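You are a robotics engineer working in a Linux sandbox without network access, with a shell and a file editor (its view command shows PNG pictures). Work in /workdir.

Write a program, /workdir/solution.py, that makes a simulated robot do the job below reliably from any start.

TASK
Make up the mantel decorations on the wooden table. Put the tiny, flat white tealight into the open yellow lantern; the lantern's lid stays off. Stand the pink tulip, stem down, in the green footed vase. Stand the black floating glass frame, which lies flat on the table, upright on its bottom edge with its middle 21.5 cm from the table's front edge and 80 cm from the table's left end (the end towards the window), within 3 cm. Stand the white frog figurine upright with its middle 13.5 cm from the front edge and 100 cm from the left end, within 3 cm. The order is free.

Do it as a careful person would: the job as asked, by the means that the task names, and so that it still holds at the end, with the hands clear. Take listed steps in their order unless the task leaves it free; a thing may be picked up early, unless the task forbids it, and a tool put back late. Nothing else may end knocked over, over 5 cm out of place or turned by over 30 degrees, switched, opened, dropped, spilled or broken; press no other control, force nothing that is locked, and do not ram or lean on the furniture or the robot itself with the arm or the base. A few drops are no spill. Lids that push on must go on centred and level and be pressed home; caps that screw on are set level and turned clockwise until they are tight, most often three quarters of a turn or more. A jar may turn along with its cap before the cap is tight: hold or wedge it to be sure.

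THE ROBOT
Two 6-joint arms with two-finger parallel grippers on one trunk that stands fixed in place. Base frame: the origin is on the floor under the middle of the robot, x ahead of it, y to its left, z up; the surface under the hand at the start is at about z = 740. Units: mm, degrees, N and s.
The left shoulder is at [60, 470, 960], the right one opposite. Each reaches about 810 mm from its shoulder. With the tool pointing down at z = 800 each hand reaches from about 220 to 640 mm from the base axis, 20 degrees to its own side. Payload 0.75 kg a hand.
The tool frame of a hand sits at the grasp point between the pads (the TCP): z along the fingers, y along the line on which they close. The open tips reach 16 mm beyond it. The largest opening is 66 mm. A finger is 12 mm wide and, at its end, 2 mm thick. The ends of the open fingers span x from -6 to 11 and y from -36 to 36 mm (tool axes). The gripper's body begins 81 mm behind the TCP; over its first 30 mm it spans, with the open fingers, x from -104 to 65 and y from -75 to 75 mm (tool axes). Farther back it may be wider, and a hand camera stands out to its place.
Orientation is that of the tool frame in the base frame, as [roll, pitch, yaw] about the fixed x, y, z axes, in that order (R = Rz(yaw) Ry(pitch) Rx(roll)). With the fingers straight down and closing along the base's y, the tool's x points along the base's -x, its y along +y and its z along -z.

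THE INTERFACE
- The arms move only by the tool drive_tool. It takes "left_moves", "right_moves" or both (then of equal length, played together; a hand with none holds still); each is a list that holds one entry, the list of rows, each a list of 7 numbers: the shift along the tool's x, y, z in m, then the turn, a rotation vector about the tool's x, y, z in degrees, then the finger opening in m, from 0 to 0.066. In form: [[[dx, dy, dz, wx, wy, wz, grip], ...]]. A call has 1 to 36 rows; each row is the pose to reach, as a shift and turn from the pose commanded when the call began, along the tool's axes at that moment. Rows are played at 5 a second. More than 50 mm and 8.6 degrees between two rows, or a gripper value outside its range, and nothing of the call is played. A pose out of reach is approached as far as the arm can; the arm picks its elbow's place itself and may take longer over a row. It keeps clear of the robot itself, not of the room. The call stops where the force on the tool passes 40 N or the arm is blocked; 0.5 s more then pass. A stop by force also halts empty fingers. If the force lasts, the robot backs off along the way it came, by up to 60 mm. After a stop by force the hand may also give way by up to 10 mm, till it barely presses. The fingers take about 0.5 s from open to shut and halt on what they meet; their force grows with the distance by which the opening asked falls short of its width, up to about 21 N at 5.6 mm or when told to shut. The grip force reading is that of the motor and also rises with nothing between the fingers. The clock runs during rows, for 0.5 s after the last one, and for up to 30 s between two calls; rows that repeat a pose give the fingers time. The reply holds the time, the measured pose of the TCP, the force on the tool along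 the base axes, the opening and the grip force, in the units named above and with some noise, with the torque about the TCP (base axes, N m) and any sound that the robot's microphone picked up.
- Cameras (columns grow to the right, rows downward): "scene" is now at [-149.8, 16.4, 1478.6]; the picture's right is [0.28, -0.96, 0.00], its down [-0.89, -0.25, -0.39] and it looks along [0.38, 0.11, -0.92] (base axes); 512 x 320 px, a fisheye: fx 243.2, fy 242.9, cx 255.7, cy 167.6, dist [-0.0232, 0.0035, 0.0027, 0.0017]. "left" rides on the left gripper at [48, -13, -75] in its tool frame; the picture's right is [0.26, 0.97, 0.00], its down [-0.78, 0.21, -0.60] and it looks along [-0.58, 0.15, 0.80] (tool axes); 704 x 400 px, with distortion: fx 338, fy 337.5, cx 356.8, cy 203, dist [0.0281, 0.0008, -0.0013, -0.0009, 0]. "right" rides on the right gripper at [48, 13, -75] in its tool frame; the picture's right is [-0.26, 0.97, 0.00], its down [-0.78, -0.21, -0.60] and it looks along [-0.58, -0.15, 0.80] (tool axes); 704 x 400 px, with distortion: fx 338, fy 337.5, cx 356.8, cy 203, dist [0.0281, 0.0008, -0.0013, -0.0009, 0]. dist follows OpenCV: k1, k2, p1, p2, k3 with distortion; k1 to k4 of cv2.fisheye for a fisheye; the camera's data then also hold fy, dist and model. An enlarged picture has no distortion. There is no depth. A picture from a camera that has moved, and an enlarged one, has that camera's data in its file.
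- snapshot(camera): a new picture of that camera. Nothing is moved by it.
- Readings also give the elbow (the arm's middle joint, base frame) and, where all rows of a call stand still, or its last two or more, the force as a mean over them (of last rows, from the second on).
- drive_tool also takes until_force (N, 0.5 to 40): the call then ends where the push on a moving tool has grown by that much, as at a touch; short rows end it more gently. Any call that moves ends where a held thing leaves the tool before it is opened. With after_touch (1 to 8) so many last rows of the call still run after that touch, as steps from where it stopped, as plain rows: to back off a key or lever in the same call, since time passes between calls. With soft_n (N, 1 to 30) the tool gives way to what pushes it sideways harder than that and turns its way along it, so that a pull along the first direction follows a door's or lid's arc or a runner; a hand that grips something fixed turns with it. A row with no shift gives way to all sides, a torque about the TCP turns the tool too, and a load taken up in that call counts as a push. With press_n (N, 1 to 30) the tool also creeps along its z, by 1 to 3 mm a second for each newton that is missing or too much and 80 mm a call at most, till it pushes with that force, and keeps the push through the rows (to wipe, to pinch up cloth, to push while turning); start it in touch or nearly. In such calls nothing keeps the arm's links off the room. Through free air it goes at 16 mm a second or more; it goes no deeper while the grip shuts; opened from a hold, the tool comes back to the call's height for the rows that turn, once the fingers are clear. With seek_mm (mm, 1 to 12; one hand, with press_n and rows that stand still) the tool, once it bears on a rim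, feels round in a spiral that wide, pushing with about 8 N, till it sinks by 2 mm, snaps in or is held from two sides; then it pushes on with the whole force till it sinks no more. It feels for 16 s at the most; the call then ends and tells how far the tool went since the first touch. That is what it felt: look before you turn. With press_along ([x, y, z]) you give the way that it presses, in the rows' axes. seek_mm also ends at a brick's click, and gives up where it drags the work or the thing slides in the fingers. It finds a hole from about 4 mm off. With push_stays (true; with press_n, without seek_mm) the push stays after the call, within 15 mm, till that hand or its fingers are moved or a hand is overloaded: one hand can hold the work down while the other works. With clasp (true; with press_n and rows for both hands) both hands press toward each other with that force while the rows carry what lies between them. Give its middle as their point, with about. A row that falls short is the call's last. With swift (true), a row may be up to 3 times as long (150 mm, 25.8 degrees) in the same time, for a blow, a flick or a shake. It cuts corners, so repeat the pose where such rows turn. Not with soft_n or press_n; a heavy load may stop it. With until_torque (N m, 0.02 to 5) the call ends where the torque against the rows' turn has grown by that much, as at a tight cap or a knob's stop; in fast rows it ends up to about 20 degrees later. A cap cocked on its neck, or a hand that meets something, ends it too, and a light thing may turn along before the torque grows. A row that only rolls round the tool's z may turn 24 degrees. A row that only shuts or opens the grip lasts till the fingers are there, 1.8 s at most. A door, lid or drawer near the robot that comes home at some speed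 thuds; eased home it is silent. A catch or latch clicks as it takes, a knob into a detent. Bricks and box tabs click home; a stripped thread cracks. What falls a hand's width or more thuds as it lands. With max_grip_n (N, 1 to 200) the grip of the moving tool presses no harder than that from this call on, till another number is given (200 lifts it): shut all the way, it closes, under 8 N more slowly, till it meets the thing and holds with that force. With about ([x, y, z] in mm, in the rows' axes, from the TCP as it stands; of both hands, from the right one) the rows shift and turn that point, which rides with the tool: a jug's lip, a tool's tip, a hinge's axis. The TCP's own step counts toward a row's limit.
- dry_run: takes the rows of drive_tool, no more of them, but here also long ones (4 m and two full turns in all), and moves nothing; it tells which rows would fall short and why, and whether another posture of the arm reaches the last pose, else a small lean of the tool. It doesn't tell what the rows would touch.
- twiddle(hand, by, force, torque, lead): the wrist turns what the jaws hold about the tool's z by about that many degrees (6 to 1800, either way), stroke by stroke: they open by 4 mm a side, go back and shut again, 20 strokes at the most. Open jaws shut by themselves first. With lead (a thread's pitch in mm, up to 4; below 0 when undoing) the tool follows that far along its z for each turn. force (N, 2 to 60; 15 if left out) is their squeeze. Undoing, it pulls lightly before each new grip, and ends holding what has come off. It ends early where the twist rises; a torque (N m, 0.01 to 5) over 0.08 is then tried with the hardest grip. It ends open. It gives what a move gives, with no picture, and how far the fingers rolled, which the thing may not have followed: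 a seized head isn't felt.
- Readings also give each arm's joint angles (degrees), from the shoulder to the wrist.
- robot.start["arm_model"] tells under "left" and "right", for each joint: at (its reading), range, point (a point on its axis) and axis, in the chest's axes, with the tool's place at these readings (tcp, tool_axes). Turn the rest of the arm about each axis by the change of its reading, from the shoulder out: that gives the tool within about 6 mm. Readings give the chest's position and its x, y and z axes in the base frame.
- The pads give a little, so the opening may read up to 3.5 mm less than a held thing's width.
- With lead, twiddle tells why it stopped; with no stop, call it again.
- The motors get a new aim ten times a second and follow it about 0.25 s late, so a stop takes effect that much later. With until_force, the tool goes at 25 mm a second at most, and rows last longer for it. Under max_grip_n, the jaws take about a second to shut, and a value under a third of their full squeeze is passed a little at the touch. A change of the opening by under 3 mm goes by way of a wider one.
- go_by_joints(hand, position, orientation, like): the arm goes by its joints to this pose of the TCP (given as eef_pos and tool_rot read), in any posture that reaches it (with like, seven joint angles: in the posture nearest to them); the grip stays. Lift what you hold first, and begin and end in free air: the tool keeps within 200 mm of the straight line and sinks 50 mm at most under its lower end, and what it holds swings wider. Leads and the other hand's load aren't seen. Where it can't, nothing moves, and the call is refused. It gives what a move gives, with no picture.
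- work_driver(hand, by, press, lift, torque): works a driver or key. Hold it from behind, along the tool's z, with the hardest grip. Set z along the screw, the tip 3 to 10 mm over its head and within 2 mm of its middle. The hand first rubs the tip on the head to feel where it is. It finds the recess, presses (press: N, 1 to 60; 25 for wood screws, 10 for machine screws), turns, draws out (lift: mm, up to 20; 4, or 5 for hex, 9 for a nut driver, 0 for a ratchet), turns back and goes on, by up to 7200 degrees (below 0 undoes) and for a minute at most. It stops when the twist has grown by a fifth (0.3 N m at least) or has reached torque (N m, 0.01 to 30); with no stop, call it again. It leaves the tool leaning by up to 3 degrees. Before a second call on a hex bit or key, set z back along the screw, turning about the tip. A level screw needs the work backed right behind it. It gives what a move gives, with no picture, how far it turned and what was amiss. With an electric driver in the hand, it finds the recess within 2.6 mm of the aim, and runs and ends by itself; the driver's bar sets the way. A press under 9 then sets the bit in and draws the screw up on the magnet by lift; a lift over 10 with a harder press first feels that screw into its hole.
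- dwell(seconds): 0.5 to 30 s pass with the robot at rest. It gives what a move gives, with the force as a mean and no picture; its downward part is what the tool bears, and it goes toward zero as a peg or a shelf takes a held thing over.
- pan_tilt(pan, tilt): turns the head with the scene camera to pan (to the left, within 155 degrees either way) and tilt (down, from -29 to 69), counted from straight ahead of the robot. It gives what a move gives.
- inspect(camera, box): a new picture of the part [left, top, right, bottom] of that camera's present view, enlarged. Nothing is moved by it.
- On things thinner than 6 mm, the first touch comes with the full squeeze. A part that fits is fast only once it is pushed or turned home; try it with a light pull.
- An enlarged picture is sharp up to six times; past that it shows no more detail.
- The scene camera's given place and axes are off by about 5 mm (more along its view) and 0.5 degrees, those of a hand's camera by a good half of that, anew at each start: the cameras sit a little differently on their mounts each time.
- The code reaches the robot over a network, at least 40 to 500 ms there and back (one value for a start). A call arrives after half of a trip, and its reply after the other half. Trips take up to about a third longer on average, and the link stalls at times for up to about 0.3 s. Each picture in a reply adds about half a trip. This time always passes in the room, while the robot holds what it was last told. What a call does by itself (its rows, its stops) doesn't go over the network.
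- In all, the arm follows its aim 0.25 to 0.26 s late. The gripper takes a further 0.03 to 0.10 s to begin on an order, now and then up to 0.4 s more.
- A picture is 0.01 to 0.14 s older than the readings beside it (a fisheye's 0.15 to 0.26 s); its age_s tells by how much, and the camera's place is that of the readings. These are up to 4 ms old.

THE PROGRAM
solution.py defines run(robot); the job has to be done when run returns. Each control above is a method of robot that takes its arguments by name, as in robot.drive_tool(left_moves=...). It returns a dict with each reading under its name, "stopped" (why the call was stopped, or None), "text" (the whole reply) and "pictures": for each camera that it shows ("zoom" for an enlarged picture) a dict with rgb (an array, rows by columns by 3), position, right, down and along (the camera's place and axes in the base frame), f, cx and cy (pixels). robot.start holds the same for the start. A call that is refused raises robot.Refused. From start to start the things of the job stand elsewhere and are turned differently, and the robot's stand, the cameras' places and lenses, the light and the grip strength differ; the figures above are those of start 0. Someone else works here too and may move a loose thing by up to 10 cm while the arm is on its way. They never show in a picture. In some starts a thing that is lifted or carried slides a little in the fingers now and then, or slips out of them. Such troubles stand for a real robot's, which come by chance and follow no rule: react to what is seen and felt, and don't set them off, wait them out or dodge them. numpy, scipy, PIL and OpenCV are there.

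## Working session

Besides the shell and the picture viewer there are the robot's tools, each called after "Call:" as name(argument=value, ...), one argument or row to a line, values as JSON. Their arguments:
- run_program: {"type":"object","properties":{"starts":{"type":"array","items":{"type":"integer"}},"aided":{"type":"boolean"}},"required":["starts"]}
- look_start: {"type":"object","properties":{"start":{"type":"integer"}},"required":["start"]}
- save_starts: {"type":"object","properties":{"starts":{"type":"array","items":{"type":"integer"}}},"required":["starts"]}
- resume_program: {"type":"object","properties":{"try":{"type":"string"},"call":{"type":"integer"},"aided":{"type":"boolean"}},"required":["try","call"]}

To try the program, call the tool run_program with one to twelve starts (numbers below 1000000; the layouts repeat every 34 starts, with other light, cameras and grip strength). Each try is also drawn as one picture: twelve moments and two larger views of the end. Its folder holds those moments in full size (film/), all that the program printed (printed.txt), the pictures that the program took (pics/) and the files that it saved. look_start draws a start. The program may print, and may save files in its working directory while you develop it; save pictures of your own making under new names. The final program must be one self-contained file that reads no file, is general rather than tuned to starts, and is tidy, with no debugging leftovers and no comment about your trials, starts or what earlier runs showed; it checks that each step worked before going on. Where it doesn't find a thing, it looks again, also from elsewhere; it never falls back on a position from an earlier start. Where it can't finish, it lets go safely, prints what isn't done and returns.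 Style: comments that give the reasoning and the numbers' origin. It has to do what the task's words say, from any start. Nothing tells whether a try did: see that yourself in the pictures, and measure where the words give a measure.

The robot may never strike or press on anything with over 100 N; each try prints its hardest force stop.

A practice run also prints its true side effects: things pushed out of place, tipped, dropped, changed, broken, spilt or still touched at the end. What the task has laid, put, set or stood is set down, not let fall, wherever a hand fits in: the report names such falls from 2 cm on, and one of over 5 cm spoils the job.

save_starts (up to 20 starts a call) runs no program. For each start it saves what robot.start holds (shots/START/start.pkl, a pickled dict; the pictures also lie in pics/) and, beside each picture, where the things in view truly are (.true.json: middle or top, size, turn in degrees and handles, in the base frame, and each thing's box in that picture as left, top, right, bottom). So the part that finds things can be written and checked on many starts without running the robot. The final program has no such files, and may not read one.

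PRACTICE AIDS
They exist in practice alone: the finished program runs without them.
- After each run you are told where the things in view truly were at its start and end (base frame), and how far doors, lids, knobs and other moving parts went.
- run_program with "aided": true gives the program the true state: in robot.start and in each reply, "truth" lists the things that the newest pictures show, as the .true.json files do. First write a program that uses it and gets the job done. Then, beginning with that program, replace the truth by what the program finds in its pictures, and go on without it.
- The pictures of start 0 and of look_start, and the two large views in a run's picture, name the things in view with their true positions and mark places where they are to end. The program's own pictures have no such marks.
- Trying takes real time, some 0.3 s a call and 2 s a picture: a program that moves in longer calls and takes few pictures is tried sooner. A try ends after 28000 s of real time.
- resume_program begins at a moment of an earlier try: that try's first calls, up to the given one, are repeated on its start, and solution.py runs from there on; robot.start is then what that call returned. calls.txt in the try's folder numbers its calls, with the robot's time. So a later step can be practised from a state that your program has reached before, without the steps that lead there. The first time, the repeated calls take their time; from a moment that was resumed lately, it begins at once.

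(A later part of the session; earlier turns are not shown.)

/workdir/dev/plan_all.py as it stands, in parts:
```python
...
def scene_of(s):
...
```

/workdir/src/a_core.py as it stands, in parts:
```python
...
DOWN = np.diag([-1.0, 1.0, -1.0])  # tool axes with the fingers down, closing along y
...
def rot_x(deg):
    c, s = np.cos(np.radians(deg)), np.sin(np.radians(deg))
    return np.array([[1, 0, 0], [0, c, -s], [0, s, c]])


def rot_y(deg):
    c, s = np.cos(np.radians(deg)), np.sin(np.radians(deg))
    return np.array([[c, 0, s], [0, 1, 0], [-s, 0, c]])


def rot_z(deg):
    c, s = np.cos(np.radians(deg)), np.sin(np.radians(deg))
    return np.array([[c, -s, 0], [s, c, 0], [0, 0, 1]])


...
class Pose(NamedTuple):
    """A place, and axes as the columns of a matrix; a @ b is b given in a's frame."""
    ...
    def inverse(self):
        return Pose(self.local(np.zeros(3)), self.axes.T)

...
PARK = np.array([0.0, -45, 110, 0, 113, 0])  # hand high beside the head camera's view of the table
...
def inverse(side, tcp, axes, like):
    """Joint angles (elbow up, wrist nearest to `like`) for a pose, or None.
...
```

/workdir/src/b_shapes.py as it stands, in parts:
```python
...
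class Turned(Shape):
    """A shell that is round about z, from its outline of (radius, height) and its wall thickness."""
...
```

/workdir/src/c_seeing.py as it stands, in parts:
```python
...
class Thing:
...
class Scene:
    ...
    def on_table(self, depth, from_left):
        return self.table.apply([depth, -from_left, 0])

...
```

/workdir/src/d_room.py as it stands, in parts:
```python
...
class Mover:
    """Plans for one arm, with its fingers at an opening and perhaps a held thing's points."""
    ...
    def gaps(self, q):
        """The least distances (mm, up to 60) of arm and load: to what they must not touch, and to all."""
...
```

```bash
cd /workdir && cat > /tmp/t2.py <<'E'
__name__='x'
exec(open('/workdir/dev/plan_all.py').read())
KEEP_OUT[:2]=[]
CANDLE=Turned("white",[(31,0),(31,84),(6,84),(0,100)]);C2=Turned("white",[(32,0),(32,104),(6,104),(0,120)])
for s in map(int,sys.argv[1:]):
    S=scene_of(s); S.tealight.pose=None
    for sh,uv in((CANDLE,(322,479)),(C2,(352,365))):
        t=Thing('c',sh); t.pose=Pose(S.on_table(*uv)); S.things.append(t)
    mo,mc=Mover(S,'left',42,[S.tulip]),Mover(S,'left',30,[S.tulip]); res=[]
    for ds in (-8,0,8):
      for lean in (-10,0,10,20,30,40):
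        for roll in (-25,-15,0,15,25):
          for tw in (-25,0,25):
            for flip in (0,180):
                R=rot_z(tw)@rot_x(roll)@rot_y(-lean)@rot_z(flip)@DOWN
                c=S.tulip.pose.position+[ds,0,0]
                low=(box((-5,5),(-23,23),[16])@R.T)[:,2].min()+c[2]-741.5
                p=c+R[:,2]*min(low,0)/-R[2,2]
                q=inverse('left',p,R,PARK)
                if q is None: continue
                g=mo.gaps(q)[0]
                if g>0: res.append((min(g,mc.gaps(q)[0]),ds,lean,roll,tw,flip,round(16+min(low,0)/-R[2,2])))
    res.sort(reverse=True)
    print(s,[(round(r[0]),*r[1:]) for r in res[:3]],'| tw0',[(round(r[0]),*r[1:]) for r in res if r[4]==0 and abs(r[3])<20][:1],flush=True)
E
(python3 /tmp/t2.py 2 3 4 8 11 14 16 > /tmp/p1.txt & python3 /tmp/t2.py 10 21 30 32 26 12 13 > /tmp/p2.txt; wait); cat /tmp/p1.txt /tmp/p2.txt
```

```text
2 [(19, -8, 30, -25, -25, 0, 2), (18, -8, 30, -25, -25, 180, 2), (18, -8, 20, -25, -25, 0, 3)] | tw0 [(9, 0, 10, -15, 0, 0, 7)]
3 [(4, -8, 10, 0, -25, 0, 13), (3, 0, 0, 15, 25, 0, 8), (1, 0, 0, 0, 0, 0, 14)] | tw0 [(1, 0, 0, 0, 0, 0, 14)]
4 [(19, 0, 20, -25, 0, 0, 3), (19, -8, 20, -25, 0, 0, 3), (19, -8, 20, -25, 0, 180, 3)] | tw0 [(8, -8, 0, -15, 0, 0, 8)]
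8 [(14, -8, 10, -15, 0, 0, 7), (14, -8, 10, -15, 25, 0, 7), (13, -8, 10, -15, 0, 180, 7)] | tw0 [(14, -8, 10, -15, 0, 0, 7)]
11 [(27, -8, 20, -25, 0, 0, 3), (27, -8, 20, -25, 0, 180, 3), (26, -8, 20, -25, 25, 0, 3)] | tw0 [(18, 0, 20, -15, 0, 180, 6)]
14 [(27, -8, 20, -25, 0, 0, 3), (27, -8, 20, -25, 0, 180, 3), (26, -8, 30, -25, 0, 0, 2)] | tw0 [(18, -8, 10, -15, 0, 0, 7)]
16 [(14, -8, 10, -15, 0, 0, 7), (10, 0, 20, -15, 25, 0, 6), (10, 8, 20, -15, 0, 0, 6)] | tw0 [(14, -8, 10, -15, 0, 0, 7)]
10 [(4, -8, 0, 15, 25, 0, 8), (3, 0, 0, 15, 25, 0, 8), (1, 0, 0, 25, 25, 0, 4)] | tw0 [(0, 0, 0, 0, 0, 0, 14)]
21 [(17, -8, 10, 15, 25, 0, 7), (11, 0, 10, 15, 25, 0, 7), (7, 0, 10, 15, 0, 180, 7)] | tw0 [(7, 0, 10, 15, 0, 180, 7)]
30 [(15, -8, 10, -25, 25, 0, 3), (14, -8, 20, -15, -25, 180, 6), (14, -8, 20, -15, -25, 0, 6)] | tw0 [(8, -8, 0, -15, 0, 0, 8)]
32 [(18, -8, 20, -25, -25, 0, 3), (16, -8, 10, -25, 25, 0, 3), (16, -8, 10, -25, 0, 0, 3)] | tw0 [(8, -8, 0, -15, 0, 0, 8)]
26 [(11, 8, 30, -25, 25, 0, 2), (10, -8, 20, -25, 25, 180, 3), (10, 8, 20, -15, 25, 0, 6)] | tw0 [(3, -8, 0, -15, 0, 0, 8)]
12 [(26, -8, 20, -15, 0, 0, 6), (26, -8, 30, -15, 0, 180, 6), (26, -8, 30, -15, 0, 0, 6)] | tw0 [(26, -8, 20, -15, 0, 0, 6)]
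13 [(22, -8, 20, -15, 0, 0, 6), (20, -8, 20, -15, 0, 180, 6), (18, 0, 30, -25, 25, 0, 2)] | tw0 [(22, -8, 20, -15, 0, 0, 6)]
```

```bash
cd /workdir && ls -la . src dev && wc -l src/*.py && cat src/a_core.py
```

```text
.:
total 68
drwxr-xr-x  8 agent agent  4096 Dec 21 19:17 .
drwxr-xr-x 22 root  root   4096 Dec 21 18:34 ..
drwxr-xr-x  2 agent agent  4096 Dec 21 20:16 dev
-rw-r--r--  1 agent agent   589 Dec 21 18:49 mont.py
drwxr-xr-x  2 agent agent  4096 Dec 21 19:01 pics
drwxr-xr-x 13 agent agent  4096 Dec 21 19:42 runs
drwxr-xr-x 42 agent agent  4096 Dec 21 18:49 shots
-rw-r--r--  1 agent agent 27673 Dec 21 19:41 solution.py
drwxr-xr-x  2 agent agent  4096 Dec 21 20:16 src
drwxr-xr-x  3 agent agent  4096 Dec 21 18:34 start0
-rw-r--r--  1 agent agent   988 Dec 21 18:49 tab.py

dev:
total 472
drwxr-xr-x 2 agent agent   4096 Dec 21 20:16 .
drwxr-xr-x 8 agent agent   4096 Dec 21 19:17 ..
-rw-r--r-- 1 agent agent   1830 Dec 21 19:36 carve.py
-rw-r--r-- 1 agent agent   1853 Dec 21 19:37 col.py
-rw-r--r-- 1 agent agent   1237 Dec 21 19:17 common.py
-rw-r--r-- 1 agent agent   2024 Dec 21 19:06 fit.py
-rw-r--r-- 1 agent agent   2059 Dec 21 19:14 fr.py
-rw-r--r-- 1 agent agent 407242 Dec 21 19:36 frog_occ.npy
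-rw-r--r-- 1 agent agent   2357 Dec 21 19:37 frogfit.py
-rw-r--r-- 1 agent agent   2977 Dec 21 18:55 lib0.py
-rw-r--r-- 1 agent agent   1574 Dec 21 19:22 off.py
-rw-r--r-- 1 agent agent   2756 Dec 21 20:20 plan_all.py
-rw-r--r-- 1 agent agent    967 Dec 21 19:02 reg.py
-rw-r--r-- 1 agent agent   3427 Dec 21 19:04 reg2.py
-rw-r--r-- 1 agent agent   2557 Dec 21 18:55 t1.py
-rw-r--r-- 1 agent agent   1578 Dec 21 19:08 t2.py
-rw-r--r-- 1 agent agent   1403 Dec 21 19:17 t3.py
-rw-r--r-- 1 agent agent   3158 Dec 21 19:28 t4.py
-rw-r--r-- 1 agent agent   3032 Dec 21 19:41 t5.py

src:
total 84
drwxr-xr-x 2 agent agent  4096 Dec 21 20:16 .
drwxr-xr-x 8 agent agent  4096 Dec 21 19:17 ..
-rw-r--r-- 1 agent agent 25355 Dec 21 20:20 a_core.py
-rw-r--r-- 1 agent agent  8309 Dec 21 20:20 b_shapes.py
-rw-r--r-- 1 agent agent 15948 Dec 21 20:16 c_seeing.py
-rw-r--r-- 1 agent agent  7971 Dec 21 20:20 d_room.py
-rw-r--r-- 1 agent agent 10054 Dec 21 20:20 e_plans.py
  575 src/a_core.py
  165 src/b_shapes.py
  325 src/c_seeing.py
  148 src/d_room.py
  213 src/e_plans.py
 1426 total
from typing import NamedTuple

import cv2
import numpy as np
from scipy.optimize import least_squares, minimize
from scipy.spatial.transform import Rotation

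TABLE_Z = 740.0                   # height of the table top, from the robot's description
UP = np.array([0.0, 0.0, 1.0])
DOWN = np.diag([-1.0, 1.0, -1.0])  # tool axes with the fingers down, closing along y
WIDE = 66.0                       # largest opening


class Trouble(Exception):
    """A step did not work out; the caller looks again and retries or gives up."""


# ---------------------------------------------------------------- geometry

def rot_x(deg):
    c, s = np.cos(np.radians(deg)), np.sin(np.radians(deg))
    return np.array([[1, 0, 0], [0, c, -s], [0, s, c]])


def rot_y(deg):
    c, s = np.cos(np.radians(deg)), np.sin(np.radians(deg))
    return np.array([[c, 0, s], [0, 1, 0], [-s, 0, c]])


def rot_z(deg):
    c, s = np.cos(np.radians(deg)), np.sin(np.radians(deg))
    return np.array([[c, -s, 0], [s, c, 0], [0, 0, 1]])


def turn(vector):
    """Rotation matrix of a rotation vector in degrees."""
    return cv2.Rodrigues(np.radians(np.asarray(vector, float)))[0]


def turn_vector(matrix):
    return Rotation.from_matrix(matrix).as_rotvec(degrees=True)


def norm(v):
    return float(np.linalg.norm(v))


def unit(v):
    return np.asarray(v, float) / (norm(v) + 1e-12)


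def heading(v):
    return float(np.degrees(np.arctan2(v[1], v[0])))


def wrap(deg, period=360.0):
    return (deg + period / 2) % period - period / 2


def angle_between(a, b):
    return float(np.degrees(np.arccos(np.clip(unit(a) @ unit(b), -1, 1))))


def at_height(xy, z):
    return np.array([xy[0], xy[1], z], float)


class Pose(NamedTuple):
    """A place, and axes as the columns of a matrix; a @ b is b given in a's frame."""

    position: np.ndarray
    axes: np.ndarray = np.eye(3)

    def __matmul__(self, other):
        return Pose(self.apply(other.position), self.axes @ other.axes)

    def apply(self, points):
        return np.asarray(points, float) @ self.axes.T + self.position

    def local(self, points):
        return (np.asarray(points, float) - self.position) @ self.axes

    def inverse(self):
        return Pose(self.local(np.zeros(3)), self.axes.T)

    def shifted(self, shift):
        return Pose(self.position + np.asarray(shift, float), self.axes)

    def turned(self, matrix, about=None):
        about = self.position if about is None else about
        return Pose(about + matrix @ (self.position - about), matrix @ self.axes)


def lengths(vectors):
    return np.sqrt(np.einsum("ij,ij->i", vectors, vectors))


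def to_segments(points, starts, ends):
    """For each segment (rows) and point: the distance, and how far along (0 to 1) the nearest spot is."""
    way = ends - starts
    span = (way ** 2).sum(1, keepdims=True) + 1e-9
    onto = way @ points.T - (way * starts).sum(1, keepdims=True)
    along = np.clip(onto / span, 0, 1)
    square = lengths(points) ** 2 - 2 * starts @ points.T + (starts ** 2).sum(1, keepdims=True)
    return np.sqrt(np.abs(square + along * (along * span - 2 * onto))), along


def to_box(points, low, high):
    return lengths(np.maximum(0, np.maximum(low - points, points - high)))


# -------------------------------------------------------------- kinematics

# Link lengths and joint ranges are those of robot.start["arm_model"], without its locked
# third joint. The left arm is the mirror image of the right one.
UPPER_ARM = np.array([59.55, 0.0, 300.0])
FOREARM = 300.0
HAND = 199.7
JOINT_RANGE = np.array([[-175, 175], [-104, 70], [2, 178], [-175, 175], [-105, 126], [-175, 175.0]])
MIRROR = {"left": -1, "right": 1}
PARK = np.array([0.0, -45, 110, 0, 113, 0])  # hand high beside the head camera's view of the table


def shoulder(side):
    return np.array([60.0, -470.0 * MIRROR[side], 960.0])


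def chain(side, q):
    """Elbow, wrist, TCP and tool axes at the six joint angles q."""
    s = MIRROR[side]
    axes = rot_z(s * q[0]) @ rot_y(q[1])
    elbow = shoulder(side) + axes @ UPPER_ARM
    axes = axes @ rot_y(q[2])
    wrist = elbow + axes[:, 2] * FOREARM
    axes = axes @ rot_z(s * q[3]) @ rot_y(q[4]) @ rot_z(s * q[5])
    return elbow, wrist, wrist + axes[:, 2] * HAND, axes


def forward(side, q):
    return chain(side, q)[2:]


def inverse(side, tcp, axes, like):
    """Joint angles (elbow up, wrist nearest to `like`) for a pose, or None.

    Seven degrees are kept from each stop, for the joints' zero errors and friction, and the
    elbow stays bent by 14 degrees, where the arm still follows a straight line well.
    """
    s = MIRROR[side]
    wrist = tcp - axes[:, 2] * HAND - shoulder(side)
    upper = norm(UPPER_ARM)
    cosine = (wrist @ wrist - upper ** 2 - FOREARM ** 2) / (2 * upper * FOREARM)
    if not -1 < cosine < np.cos(np.radians(14)):
        return None
    bend = np.arccos(cosine)
    kink = np.degrees(np.arctan2(UPPER_ARM[0], UPPER_ARM[2]))
    lean = np.degrees(np.arctan2(np.hypot(wrist[0], wrist[1]), wrist[2])
                      - np.arctan2(FOREARM * np.sin(bend), upper + FOREARM * np.cos(bend)))
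    m = (rot_z(heading(wrist)) @ rot_y(lean + np.degrees(bend))).T @ axes
    found = []
    for flip in (1, -1):
        q = np.array([s * heading(wrist), lean - kink, np.degrees(bend) + kink,
                      s * heading(flip * m[:2, 2]),
                      flip * np.degrees(np.arccos(np.clip(m[2, 2], -1, 1))),
                      s * heading([-flip * m[2, 0], flip * m[2, 1]])])
        if np.all(q > JOINT_RANGE[:, 0] + 7) and np.all(q < JOINT_RANGE[:, 1] - 7):
            found.append(q)
    return min(found, key=lambda q: np.abs(q - like).sum()) if found else None


def straight(side, q, tcp, axes, step=15.0):
    """Joint path along a straight line from the joint angles q to a pose, or None."""
    tcp0, axes0 = forward(side, q)
    swing = turn_vector(axes0.T @ axes)
    count = int(max(norm(tcp - tcp0) / step, norm(swing) / 4)) + 1
    path = []
    for t in np.arange(1, count + 1) / count:
        nxt = inverse(side, tcp0 + t * (tcp - tcp0), axes0 @ turn(t * swing), q)
        if nxt is None or np.abs(nxt - q).max() > 25:   # out of reach, or the wrist would flip
            return None
        q = nxt
        path.append(q)
    return path


def joint_line(q0, q1, step=3.0):
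    count = int(np.abs(q1 - q0).max() / step) + 1
    return [q0 + (q1 - q0) * t for t in np.arange(1, count + 1) / count]


def joint_lag(side, q):
    """Sag and friction of the soft joints in degrees: a joint rests at command + sag -+ friction.

    The figures were fitted to the readings after to-and-fro moves of each joint. Only the
    shoulder's depend much on posture, through the torque of the arm's weight (N m).
    """
    elbow, wrist, tcp, _ = chain(side, q)
    out = rot_z(MIRROR[side] * q[0])[:, 0]
    lever = (np.array([elbow, wrist, tcp]) - shoulder(side)) @ out / 1000
    torque = lever @ [8.2, 8.0, 3.5]
    sag = np.array([0, 0.2 + 0.155 * torque, 0.5, 0, 0, 0])
    friction = np.array([0.22, 0.52 + 0.095 * abs(torque), 0.48, 0.22, 0.3, 0.2])
    return sag, friction


class Arm:
    """One arm, driven in true joint angles: the readings plus the calibrated zero errors."""

    def __init__(self, robot, side):
        self.robot, self.side = robot, side
        self.zero = np.zeros(6)    # true minus read joint angles
        self.mount = np.zeros(6)   # the hand camera's shift and turn on its mount, in tool axes
        self.drift = np.zeros(6)   # sag beyond joint_lag, learnt on the way; a load shows here
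        self.grip = WIDE
        self.command = None        # the joint command that the next rows count from
        self._read(robot.start)

    def _read(self, reply):
        self.read = np.delete(np.array(reply[self.side + "_joint angles"], float), 2)
        self.width = float(reply[self.side + "_width"])
        self.force = np.array(reply[self.side + "_wrist_force"], float)

    @property
    def q(self):
        return self.read + self.zero

    @property
    def tcp(self):
        return forward(self.side, self.q)[0]

    @property
    def axes(self):
        return forward(self.side, self.q)[1]

    def anchor(self):
        """Make the command known, at the start and after a stop, by sending the arm where it is."""
        self.command = self.read - joint_lag(self.side, self.read)[0] - self.drift
        tcp, axes = forward(self.side, self.command)
        try:
            self._read(self.robot.go_by_joints(
                hand=self.side, position=tcp.tolist(),
                orientation=Rotation.from_matrix(axes).as_euler("xyz", degrees=True).tolist(),
                like=np.insert(self.command, 2, 0).tolist()))
        except self.robot.Refused:
            pass   # the estimate is within the joints' friction, and `drift` takes up the rest

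    def _play(self, commands, **options):
        """Send joint commands as rows of drive_tool; return why it stopped early, or None."""
        for first in range(0, len(commands), 36):
            part = commands[first:first + 36]
            tcp0, axes0 = forward(self.side, self.command)
            rows = []
            for q in part:
                tcp, axes = forward(self.side, q)
                rows.append([*(axes0.T @ (tcp - tcp0) / 1000).tolist(),
                             *turn_vector(axes0.T @ axes).tolist(), self.grip / 1000])
            reply = self.robot.drive_tool(**{self.side + "_moves": [rows]}, **options)
            self._read(reply)
            self.command = part[-1]
            if reply["stopped"]:
                self.anchor()
                return reply["stopped"]
        return None

    def follow(self, path, speed=150.0, learn=True):
        """Run through true joint angles at about `speed` mm/s, leading each joint by its lag."""
        knots = np.array([self.q, *path]) - self.zero
        poses = [forward(self.side, q) for q in knots]
        # A row lasts 0.2 s. Turns count 5 mm a degree, and 30 mm a row (so 6 degrees) leaves
        # room under drive_tool's limits for the lead.
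        spans = [max(norm(b[0] - a[0]), 5 * norm(turn_vector(a[1].T @ b[1])), 4 * np.abs(d).max(), 1e-6)
                 for a, b, d in zip(poses, poses[1:], np.diff(knots, axis=0))]
        length = np.r_[0, np.cumsum(spans)]
        stride = min(0.2 * speed, 30.0)
        marks = np.linspace(0, length[-1], int(length[-1] / stride) + 2)
        if length[-1] > 2 * stride > 20:   # ease in and out
            marks = np.sort(np.r_[marks, 0.3 * marks[1], marks[-1] - 0.3 * marks[1]])
        points = np.array([np.interp(marks, length, knots[:, j]) for j in range(6)]).T
        commands, way, held = [], np.zeros(6), points[0].copy()
        for q in points[1:]:
            moving = np.abs(q - held) > 0.08   # about one step of the joints' encoders
            way[moving] = np.sign(q - held)[moving]
            held[moving] = q[moving]
            sag, friction = joint_lag(self.side, q)
            commands.append(q - sag - self.drift + way * friction)
        stopped = self._play(commands + commands[-1:])
        if stopped:
            raise Trouble(f"the {self.side} arm was stopped: {stopped}")
        if learn:
            self.drift = np.clip(self.drift + 0.6 * np.abs(way) * (self.read - points[-1]), -2, 2)

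    def move(self, tcp, axes=None, speed=150.0, within=None, learn=True):
        """Go straight to a pose; with `within` (mm), correct until the TCP is that near."""
        tcp = np.asarray(tcp, float)
        axes = self.axes if axes is None else axes
        for attempt in range(4 if within else 1):
            if attempt and norm(self.tcp - tcp) <= within:
                return
            path = straight(self.side, self.q, tcp, axes)
            if path is None:
                raise Trouble(f"the {self.side} arm cannot reach {np.round(tcp)}")
            self.follow(path, speed, learn)

    def set_grip(self, opening, force=200, rows=1):
        """Bring the fingers to an opening in mm, over some rows; return the width they stop at."""
        for step in np.linspace(min(self.width, WIDE), opening, rows + 1)[1:]:
            self.grip = float(np.clip(step, 0, WIDE))
            self._play([self.command] * 2, max_grip_n=force)
        return self.width

    def rest(self, seconds=0.5):
        self._read(self.robot.dwell(seconds=seconds))


# ----------------------------------------------------------------- cameras

class View:
    """A picture with its camera's place; `axes` has the rows right, down and along."""

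    def __init__(self, picture):
        self.rgb = np.asarray(picture["rgb"])
        self.position = np.array(picture["position"], float)
        self.axes = np.array([picture["right"], picture["down"], picture["along"]], float)
        self.focal = np.array([picture["f"], picture.get("fy", picture["f"])], float)
        self.centre = np.array([picture["cx"], picture["cy"]], float)
        self.dist = picture.get("dist")
        self.fisheye = picture.get("model") == "fisheye"
        self.given = self.position, self.axes

    def _lens(self, xy):
        if self.dist is None:
            return xy
        k, r2 = self.dist, (xy ** 2).sum(1, keepdims=True)
        if self.fisheye:
            r = np.sqrt(r2) + 1e-9
            t = np.arctan(r)
            return xy / r * t * (1 + k[0] * t ** 2 + k[1] * t ** 4 + k[2] * t ** 6 + k[3] * t ** 8)
        skew = np.array([k[3], k[2]])
        return xy * (1 + k[0] * r2 + k[1] * r2 ** 2 + k[4] * r2 ** 3 + 2 * (xy @ skew)[:, None]) + r2 * skew

    def depth(self, points):
        return (np.atleast_2d(points) - self.position) @ self.axes[2]

    def pixels(self, points):
        local = (np.atleast_2d(points) - self.position) @ self.axes.T
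        xy = np.clip(local[:, :2] / np.maximum(local[:, 2:], 1.0), -4, 4)
        return self._lens(xy) * self.focal + self.centre

    def rays(self, pixels):
        seen = (np.atleast_2d(pixels) - self.centre) / self.focal
        xy = seen.copy()
        for _ in range(6):
            xy += seen - self._lens(xy)
        return np.c_[xy, np.ones(len(xy))] @ self.axes

    def on_level(self, pixels, z):
        return hit_level(self.position, self.rays(pixels), z)

    def shows(self, points, margin=2):
        uv = self.pixels(points)
        size = np.array(self.rgb.shape[1::-1])
        return np.all((uv >= margin) & (uv <= size - 1 - margin), axis=1) & (self.depth(points) > 10)


def hit_level(origin, rays, z):
    return origin + rays * ((z - origin[2]) / rays[:, 2])[:, None]


def sample(image, pixels):
    """Bilinear values of an image at pixels of shape (rows, columns, 2)."""
    return cv2.remap(image, pixels.astype(np.float32), None, cv2.INTER_LINEAR)


def place_hand_view(view, side, read, zero, mount):
    """True place and axes of a hand camera that was read at the joint angles `read`."""
    tcp0, axes0 = forward(side, read)
    tcp, axes = forward(side, read + zero)
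    position, camera = view.given
    return (tcp + axes @ (axes0.T @ (position - tcp0) + mount[:3]),
            camera @ axes0 @ (axes @ turn(mount[3:])).T)


def place_head_view(view, error):
    position, camera = view.given
    return position + error[:3], camera @ turn(error[3:]).T


# The table map is a top view at 1 mm a pixel: rows along x, columns along y. It covers
# all of the table that the hand cameras see.
MAP_ORIGIN = np.array([140.0, -800.0])
MAP_SHAPE = (720, 1750)


def top_view(view, origin=MAP_ORIGIN, shape=MAP_SHAPE, z=TABLE_Z):
    """The picture projected on a level plane, and where that is valid."""
    grid = np.mgrid[:shape[0], :shape[1]].reshape(2, -1).T + origin
    points = np.c_[grid, np.full(len(grid), z)]
    uv = view.pixels(points)
    valid = np.all((uv >= 2) & (uv <= np.array(view.rgb.shape[1::-1]) - 3), axis=1)
    return sample(view.rgb, uv.reshape(*shape, 2)), valid.reshape(shape)


def mosaic(tiles):
    """Head pictures joined on the table map, as one view straight down; black where none shows."""
    image = np.zeros((*MAP_SHAPE, 3), np.uint8)
    for tile in tiles:
        part, inside = top_view(tile)
        image[inside] = np.maximum(part[inside], 1)
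    position = np.mean([tile.position for tile in tiles], axis=0)
    cy, cx = position[:2] - MAP_ORIGIN
    return View({"rgb": image, "position": position, "right": (0, 1, 0), "down": (1, 0, 0), "along": -UP,
                 "f": position[2] - TABLE_Z, "cx": cx, "cy": cy})


def grain(image, valid):
    """Fine detail at even contrast, so that two cameras' pictures of the wood compare."""
    weight = valid.astype(np.float32)
    grey = np.log(image.astype(np.float32).mean(2) + 8) * weight
    fine, coarse = (cv2.GaussianBlur(grey, (0, 0), s) / (cv2.GaussianBlur(weight, (0, 0), s) + 1e-4)
                    for s in (0.9, 4))
    detail = (fine - coarse) * weight
    return detail / np.sqrt(cv2.GaussianBlur(detail ** 2, (0, 0), 6) + 0.008 ** 2)


def match_grain(view, table_grain, search, tolerance):
    """Pairs of table points, as a hand view and as the map place them; None if too few agree.

    Things that stand up from the table do not fit the plane's homography and drop out.
    """
    half = 16
    middle = view.on_level(view.centre, TABLE_Z)[0, :2] * 0.6 + view.position[:2] * 0.4
    low = np.clip(np.round(middle - MAP_ORIGIN - 380), 0, np.array(MAP_SHAPE) - 100).astype(int)
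    shape = tuple(np.minimum(760, np.array(MAP_SHAPE) - low))
    image, valid = top_view(view, MAP_ORIGIN + low, shape)
    lit = image.max(2) > 0.45 * np.median(image[valid].max(1)) if valid.any() else valid
    valid &= cv2.erode(lit.astype(np.uint8), np.ones((7, 7))) > 0   # leaves out the black fingers
    own = grain(image, valid)
    filled = cv2.blur(valid.astype(np.float32), (2 * half + 1,) * 2)
    pairs = []
    for i in range(half, shape[0] - half, 20):
        for j in range(half, shape[1] - half, 20):
            if filled[i, j] < 0.9:
                continue
            a, b = np.maximum(low + [i, j] - half - search, 0)
            c, d = low + [i, j] + half + search + 1
            score = cv2.matchTemplate(table_grain[a:c, b:d], own[i - half:i + half + 1, j - half:j + half + 1],
                                      cv2.TM_CCOEFF_NORMED)
            _, best, _, (v, u) = cv2.minMaxLoc(score)
            if best > 0.45 and 0 < u < score.shape[0] - 1 and 0 < v < score.shape[1] - 1:
                peak = [0.5 * (lo - hi) / (lo - 2 * best + hi - 1e-9)
                        for lo, hi in ((score[u - 1, v], score[u + 1, v]), (score[u, v - 1], score[u, v + 1]))]
                pairs.append([low[0] + i, low[1] + j, a + u + half + peak[0], b + v + half + peak[1]])
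    if len(pairs) < 25:
        return None
    pairs = np.array(pairs).reshape(-1, 2, 2) + MAP_ORIGIN
    agree = cv2.findHomography(pairs[:, 0], pairs[:, 1], cv2.RANSAC, tolerance, maxIters=4000)[1]
    if agree is None or agree.sum() < 25:
        return None
    pairs = pairs[agree.ravel() > 0]
    return np.concatenate([pairs, np.full((len(pairs), 2, 1), TABLE_Z)], axis=2)


class Eyes:
    """The three cameras, calibrated against each other and the arms on the table's wood grain.

    The hands lie degrees from where they are read, mostly through zero errors of the joints.
    A patch of grain seen by a hand camera and by the head camera must be one point of the
    table; from some hundred such points come the zero errors and the cameras' mounting errors.
    """

    def __init__(self, robot, arms):
        self.robot, self.arms = robot, arms
        self.error = np.zeros(6)   # the head camera's shift and turn, in base axes
        self.sightings = []
        robot.pan_tilt(pan=0, tilt=52)   # centres the table's front half; the head then stays put
        self.whole = View(robot.snapshot(camera="scene")["pictures"]["scene"])

    def zoom(self, points, least=44):
        """An enlarged head picture round some points; a box of 2 x 44 pixels is six times enlarged."""
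        uv = self.whole.pixels(points)
        size = np.array(self.whole.rgb.shape[1::-1])
        half = min(max(least, np.ptp(uv, axis=0).max() / 2 + 4), size.min() / 2 - 1)
        middle = np.clip((uv.min(0) + uv.max(0)) / 2, half, size - half)
        box = [int(v) for v in (*(middle - half), *(middle + half))]
        view = View(self.robot.inspect(camera="scene", box=box)["pictures"]["zoom"])
        view.position, view.axes = place_head_view(view, self.error)
        return view

    def hand(self, arm):
        view = View(self.robot.snapshot(camera=arm.side)["pictures"][arm.side])
        view.position, view.axes = place_hand_view(view, arm.side, arm.read, arm.zero, arm.mount)
        return view

    def survey(self):
        """Enlarged pictures of the whole table, and the map of its grain as the head is read."""
        self.tiles = self.scan((660, 340))
        rgb = mosaic(self.tiles).rgb
        self.grain = grain(rgb, rgb.max(2) > 0)

    def scan(self, depths):
        """Rows of enlarged pictures along the table; each covers some 40 cm."""
        return [self.zoom([x, y, TABLE_Z], 50) for x in depths for y in (-520, 680, -220, 380, 80)]

    def sight(self, arm, view):
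        """Match a hand view with the map and keep 50 of the pairs for the calibration."""
        probe = View.__new__(View)
        probe.__dict__.update(view.__dict__)
        # Six degrees are 50 mm on the table from the hands' height: search wide, then narrow.
        for search, tolerance in ((64, 4.0), (12, 2.0), (4, 1.5)):
            pairs = match_grain(probe, self.grain, search, tolerance)
            if pairs is None:
                return False
            position, axes = probe.position, probe.axes
            rays = (pairs[:, 0] - position) @ axes.T

            def misfit(x):
                seen = hit_level(position + x[:3], rays @ axes @ turn(x[3:]).T, TABLE_Z)
                return np.r_[(seen - pairs[:, 1])[:, :2].ravel(), x / 20]

            x = least_squares(misfit, np.zeros(6), loss="soft_l1").x
            probe.position, probe.axes = position + x[:3], axes @ turn(x[3:]).T
        keep = np.linspace(0, len(pairs) - 1, min(50, len(pairs))).astype(int)
        self.sightings.append((arm, arm.read.copy(), view, rays[keep], pairs[keep, 1] - self.whole.given[0]))
        return True

    def calibrate(self):
        """Fit all errors to the sightings; return the misfit on the table in mm (rms).

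        The spreads are the description's: head 5 mm and 0.5 degrees, hand cameras half of that,
        joints some degrees. Each sighting also gets 0.15 degrees of play in every joint.
        """
        sides = list(self.arms)
        spread = np.r_[5, 5, 7, [0.5] * 3, ([1, 1, 1, 2.5, 2.5, 2.5] + [2.5] * 3 + [0.25] * 3) * 2,
                       [0.15] * 6 * len(self.sightings)]
        x = np.zeros(len(spread))
        x[:30] = np.r_[self.error, np.concatenate([np.r_[self.arms[s].zero, self.arms[s].mount] for s in sides])]

        def misfit(sighting, v):
            arm, read, view, rays, head_rays = sighting
            position, axes = place_hand_view(view, arm.side, read, v[6:12] + v[18:], v[12:18])
            by_head = hit_level(self.whole.given[0] + v[:3], head_rays @ turn(v[3:6]).T, TABLE_Z)
            return (hit_level(position, rays @ axes, TABLE_Z) - by_head)[:, :2].ravel()

        for _ in range(5):   # Gauss-Newton; a match is good to 0.5 mm, stray ones are played down
            normal, slope, errors = np.diag(spread ** -2.0), x / spread ** 2, []
            for n, sighting in enumerate(self.sightings):
                own = 6 + 12 * sides.index(sighting[0].side)
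                used = np.r_[0:6, own:own + 12, 30 + 6 * n:36 + 6 * n]
                e = misfit(sighting, x[used])
                jacobian = np.array([misfit(sighting, x[used] + d) - e for d in np.eye(24) * 0.01]).T / 0.01
                weight = 4 / (1 + (e / max(0.7, 2 * np.median(np.abs(e)))) ** 2)
                normal[np.ix_(used, used)] += jacobian.T @ (jacobian * weight[:, None])
                slope[used] += jacobian.T @ (e * weight)
                errors.append(e)
            x -= np.linalg.solve(normal, slope)
        self.error = x[:6]
        for n, side in enumerate(sides):
            self.arms[side].zero, self.arms[side].mount = np.split(x[6 + 12 * n:18 + 12 * n], 2)
        for view in (self.whole, *self.tiles):
            view.position, view.axes = place_head_view(view, self.error)
        return float(np.sqrt(np.mean(np.concatenate(errors) ** 2)))


# Poses for the calibration: TCP, the fingers' lean from straight down (a rotation vector) and the
# turn about them. They vary every joint, and keep the hand 6 cm above the lantern (z = 955).
SIGHTS = {
    "left": [((330, 480, 1060), (0, 0, 0), 0), ((260, 420, 1040), (0, 25, 0), -70),
             ((400, 300, 1040), (25, 0, 0), 60), ((400, 60, 1050), (-20, -15, 0), -30),
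             ((330, 120, 1040), (0, 10, 0), -130), ((330, 330, 1060), (-30, 0, 0), 30),
             ((300, 300, 1040), (0, -30, 0), 150)],
    "right": [((300, -480, 1000), (0, 0, 0), 0), ((260, -420, 960), (0, 25, 0), 70),
              ((380, -330, 1000), (-25, 0, 0), -60), ((400, -120, 1030), (20, -15, 0), 30),
              ((330, -160, 1020), (0, 10, 0), 130), ((330, -330, 1000), (30, 0, 0), -30),
              ((300, -300, 1000), (0, -30, 0), -150)],
}
```

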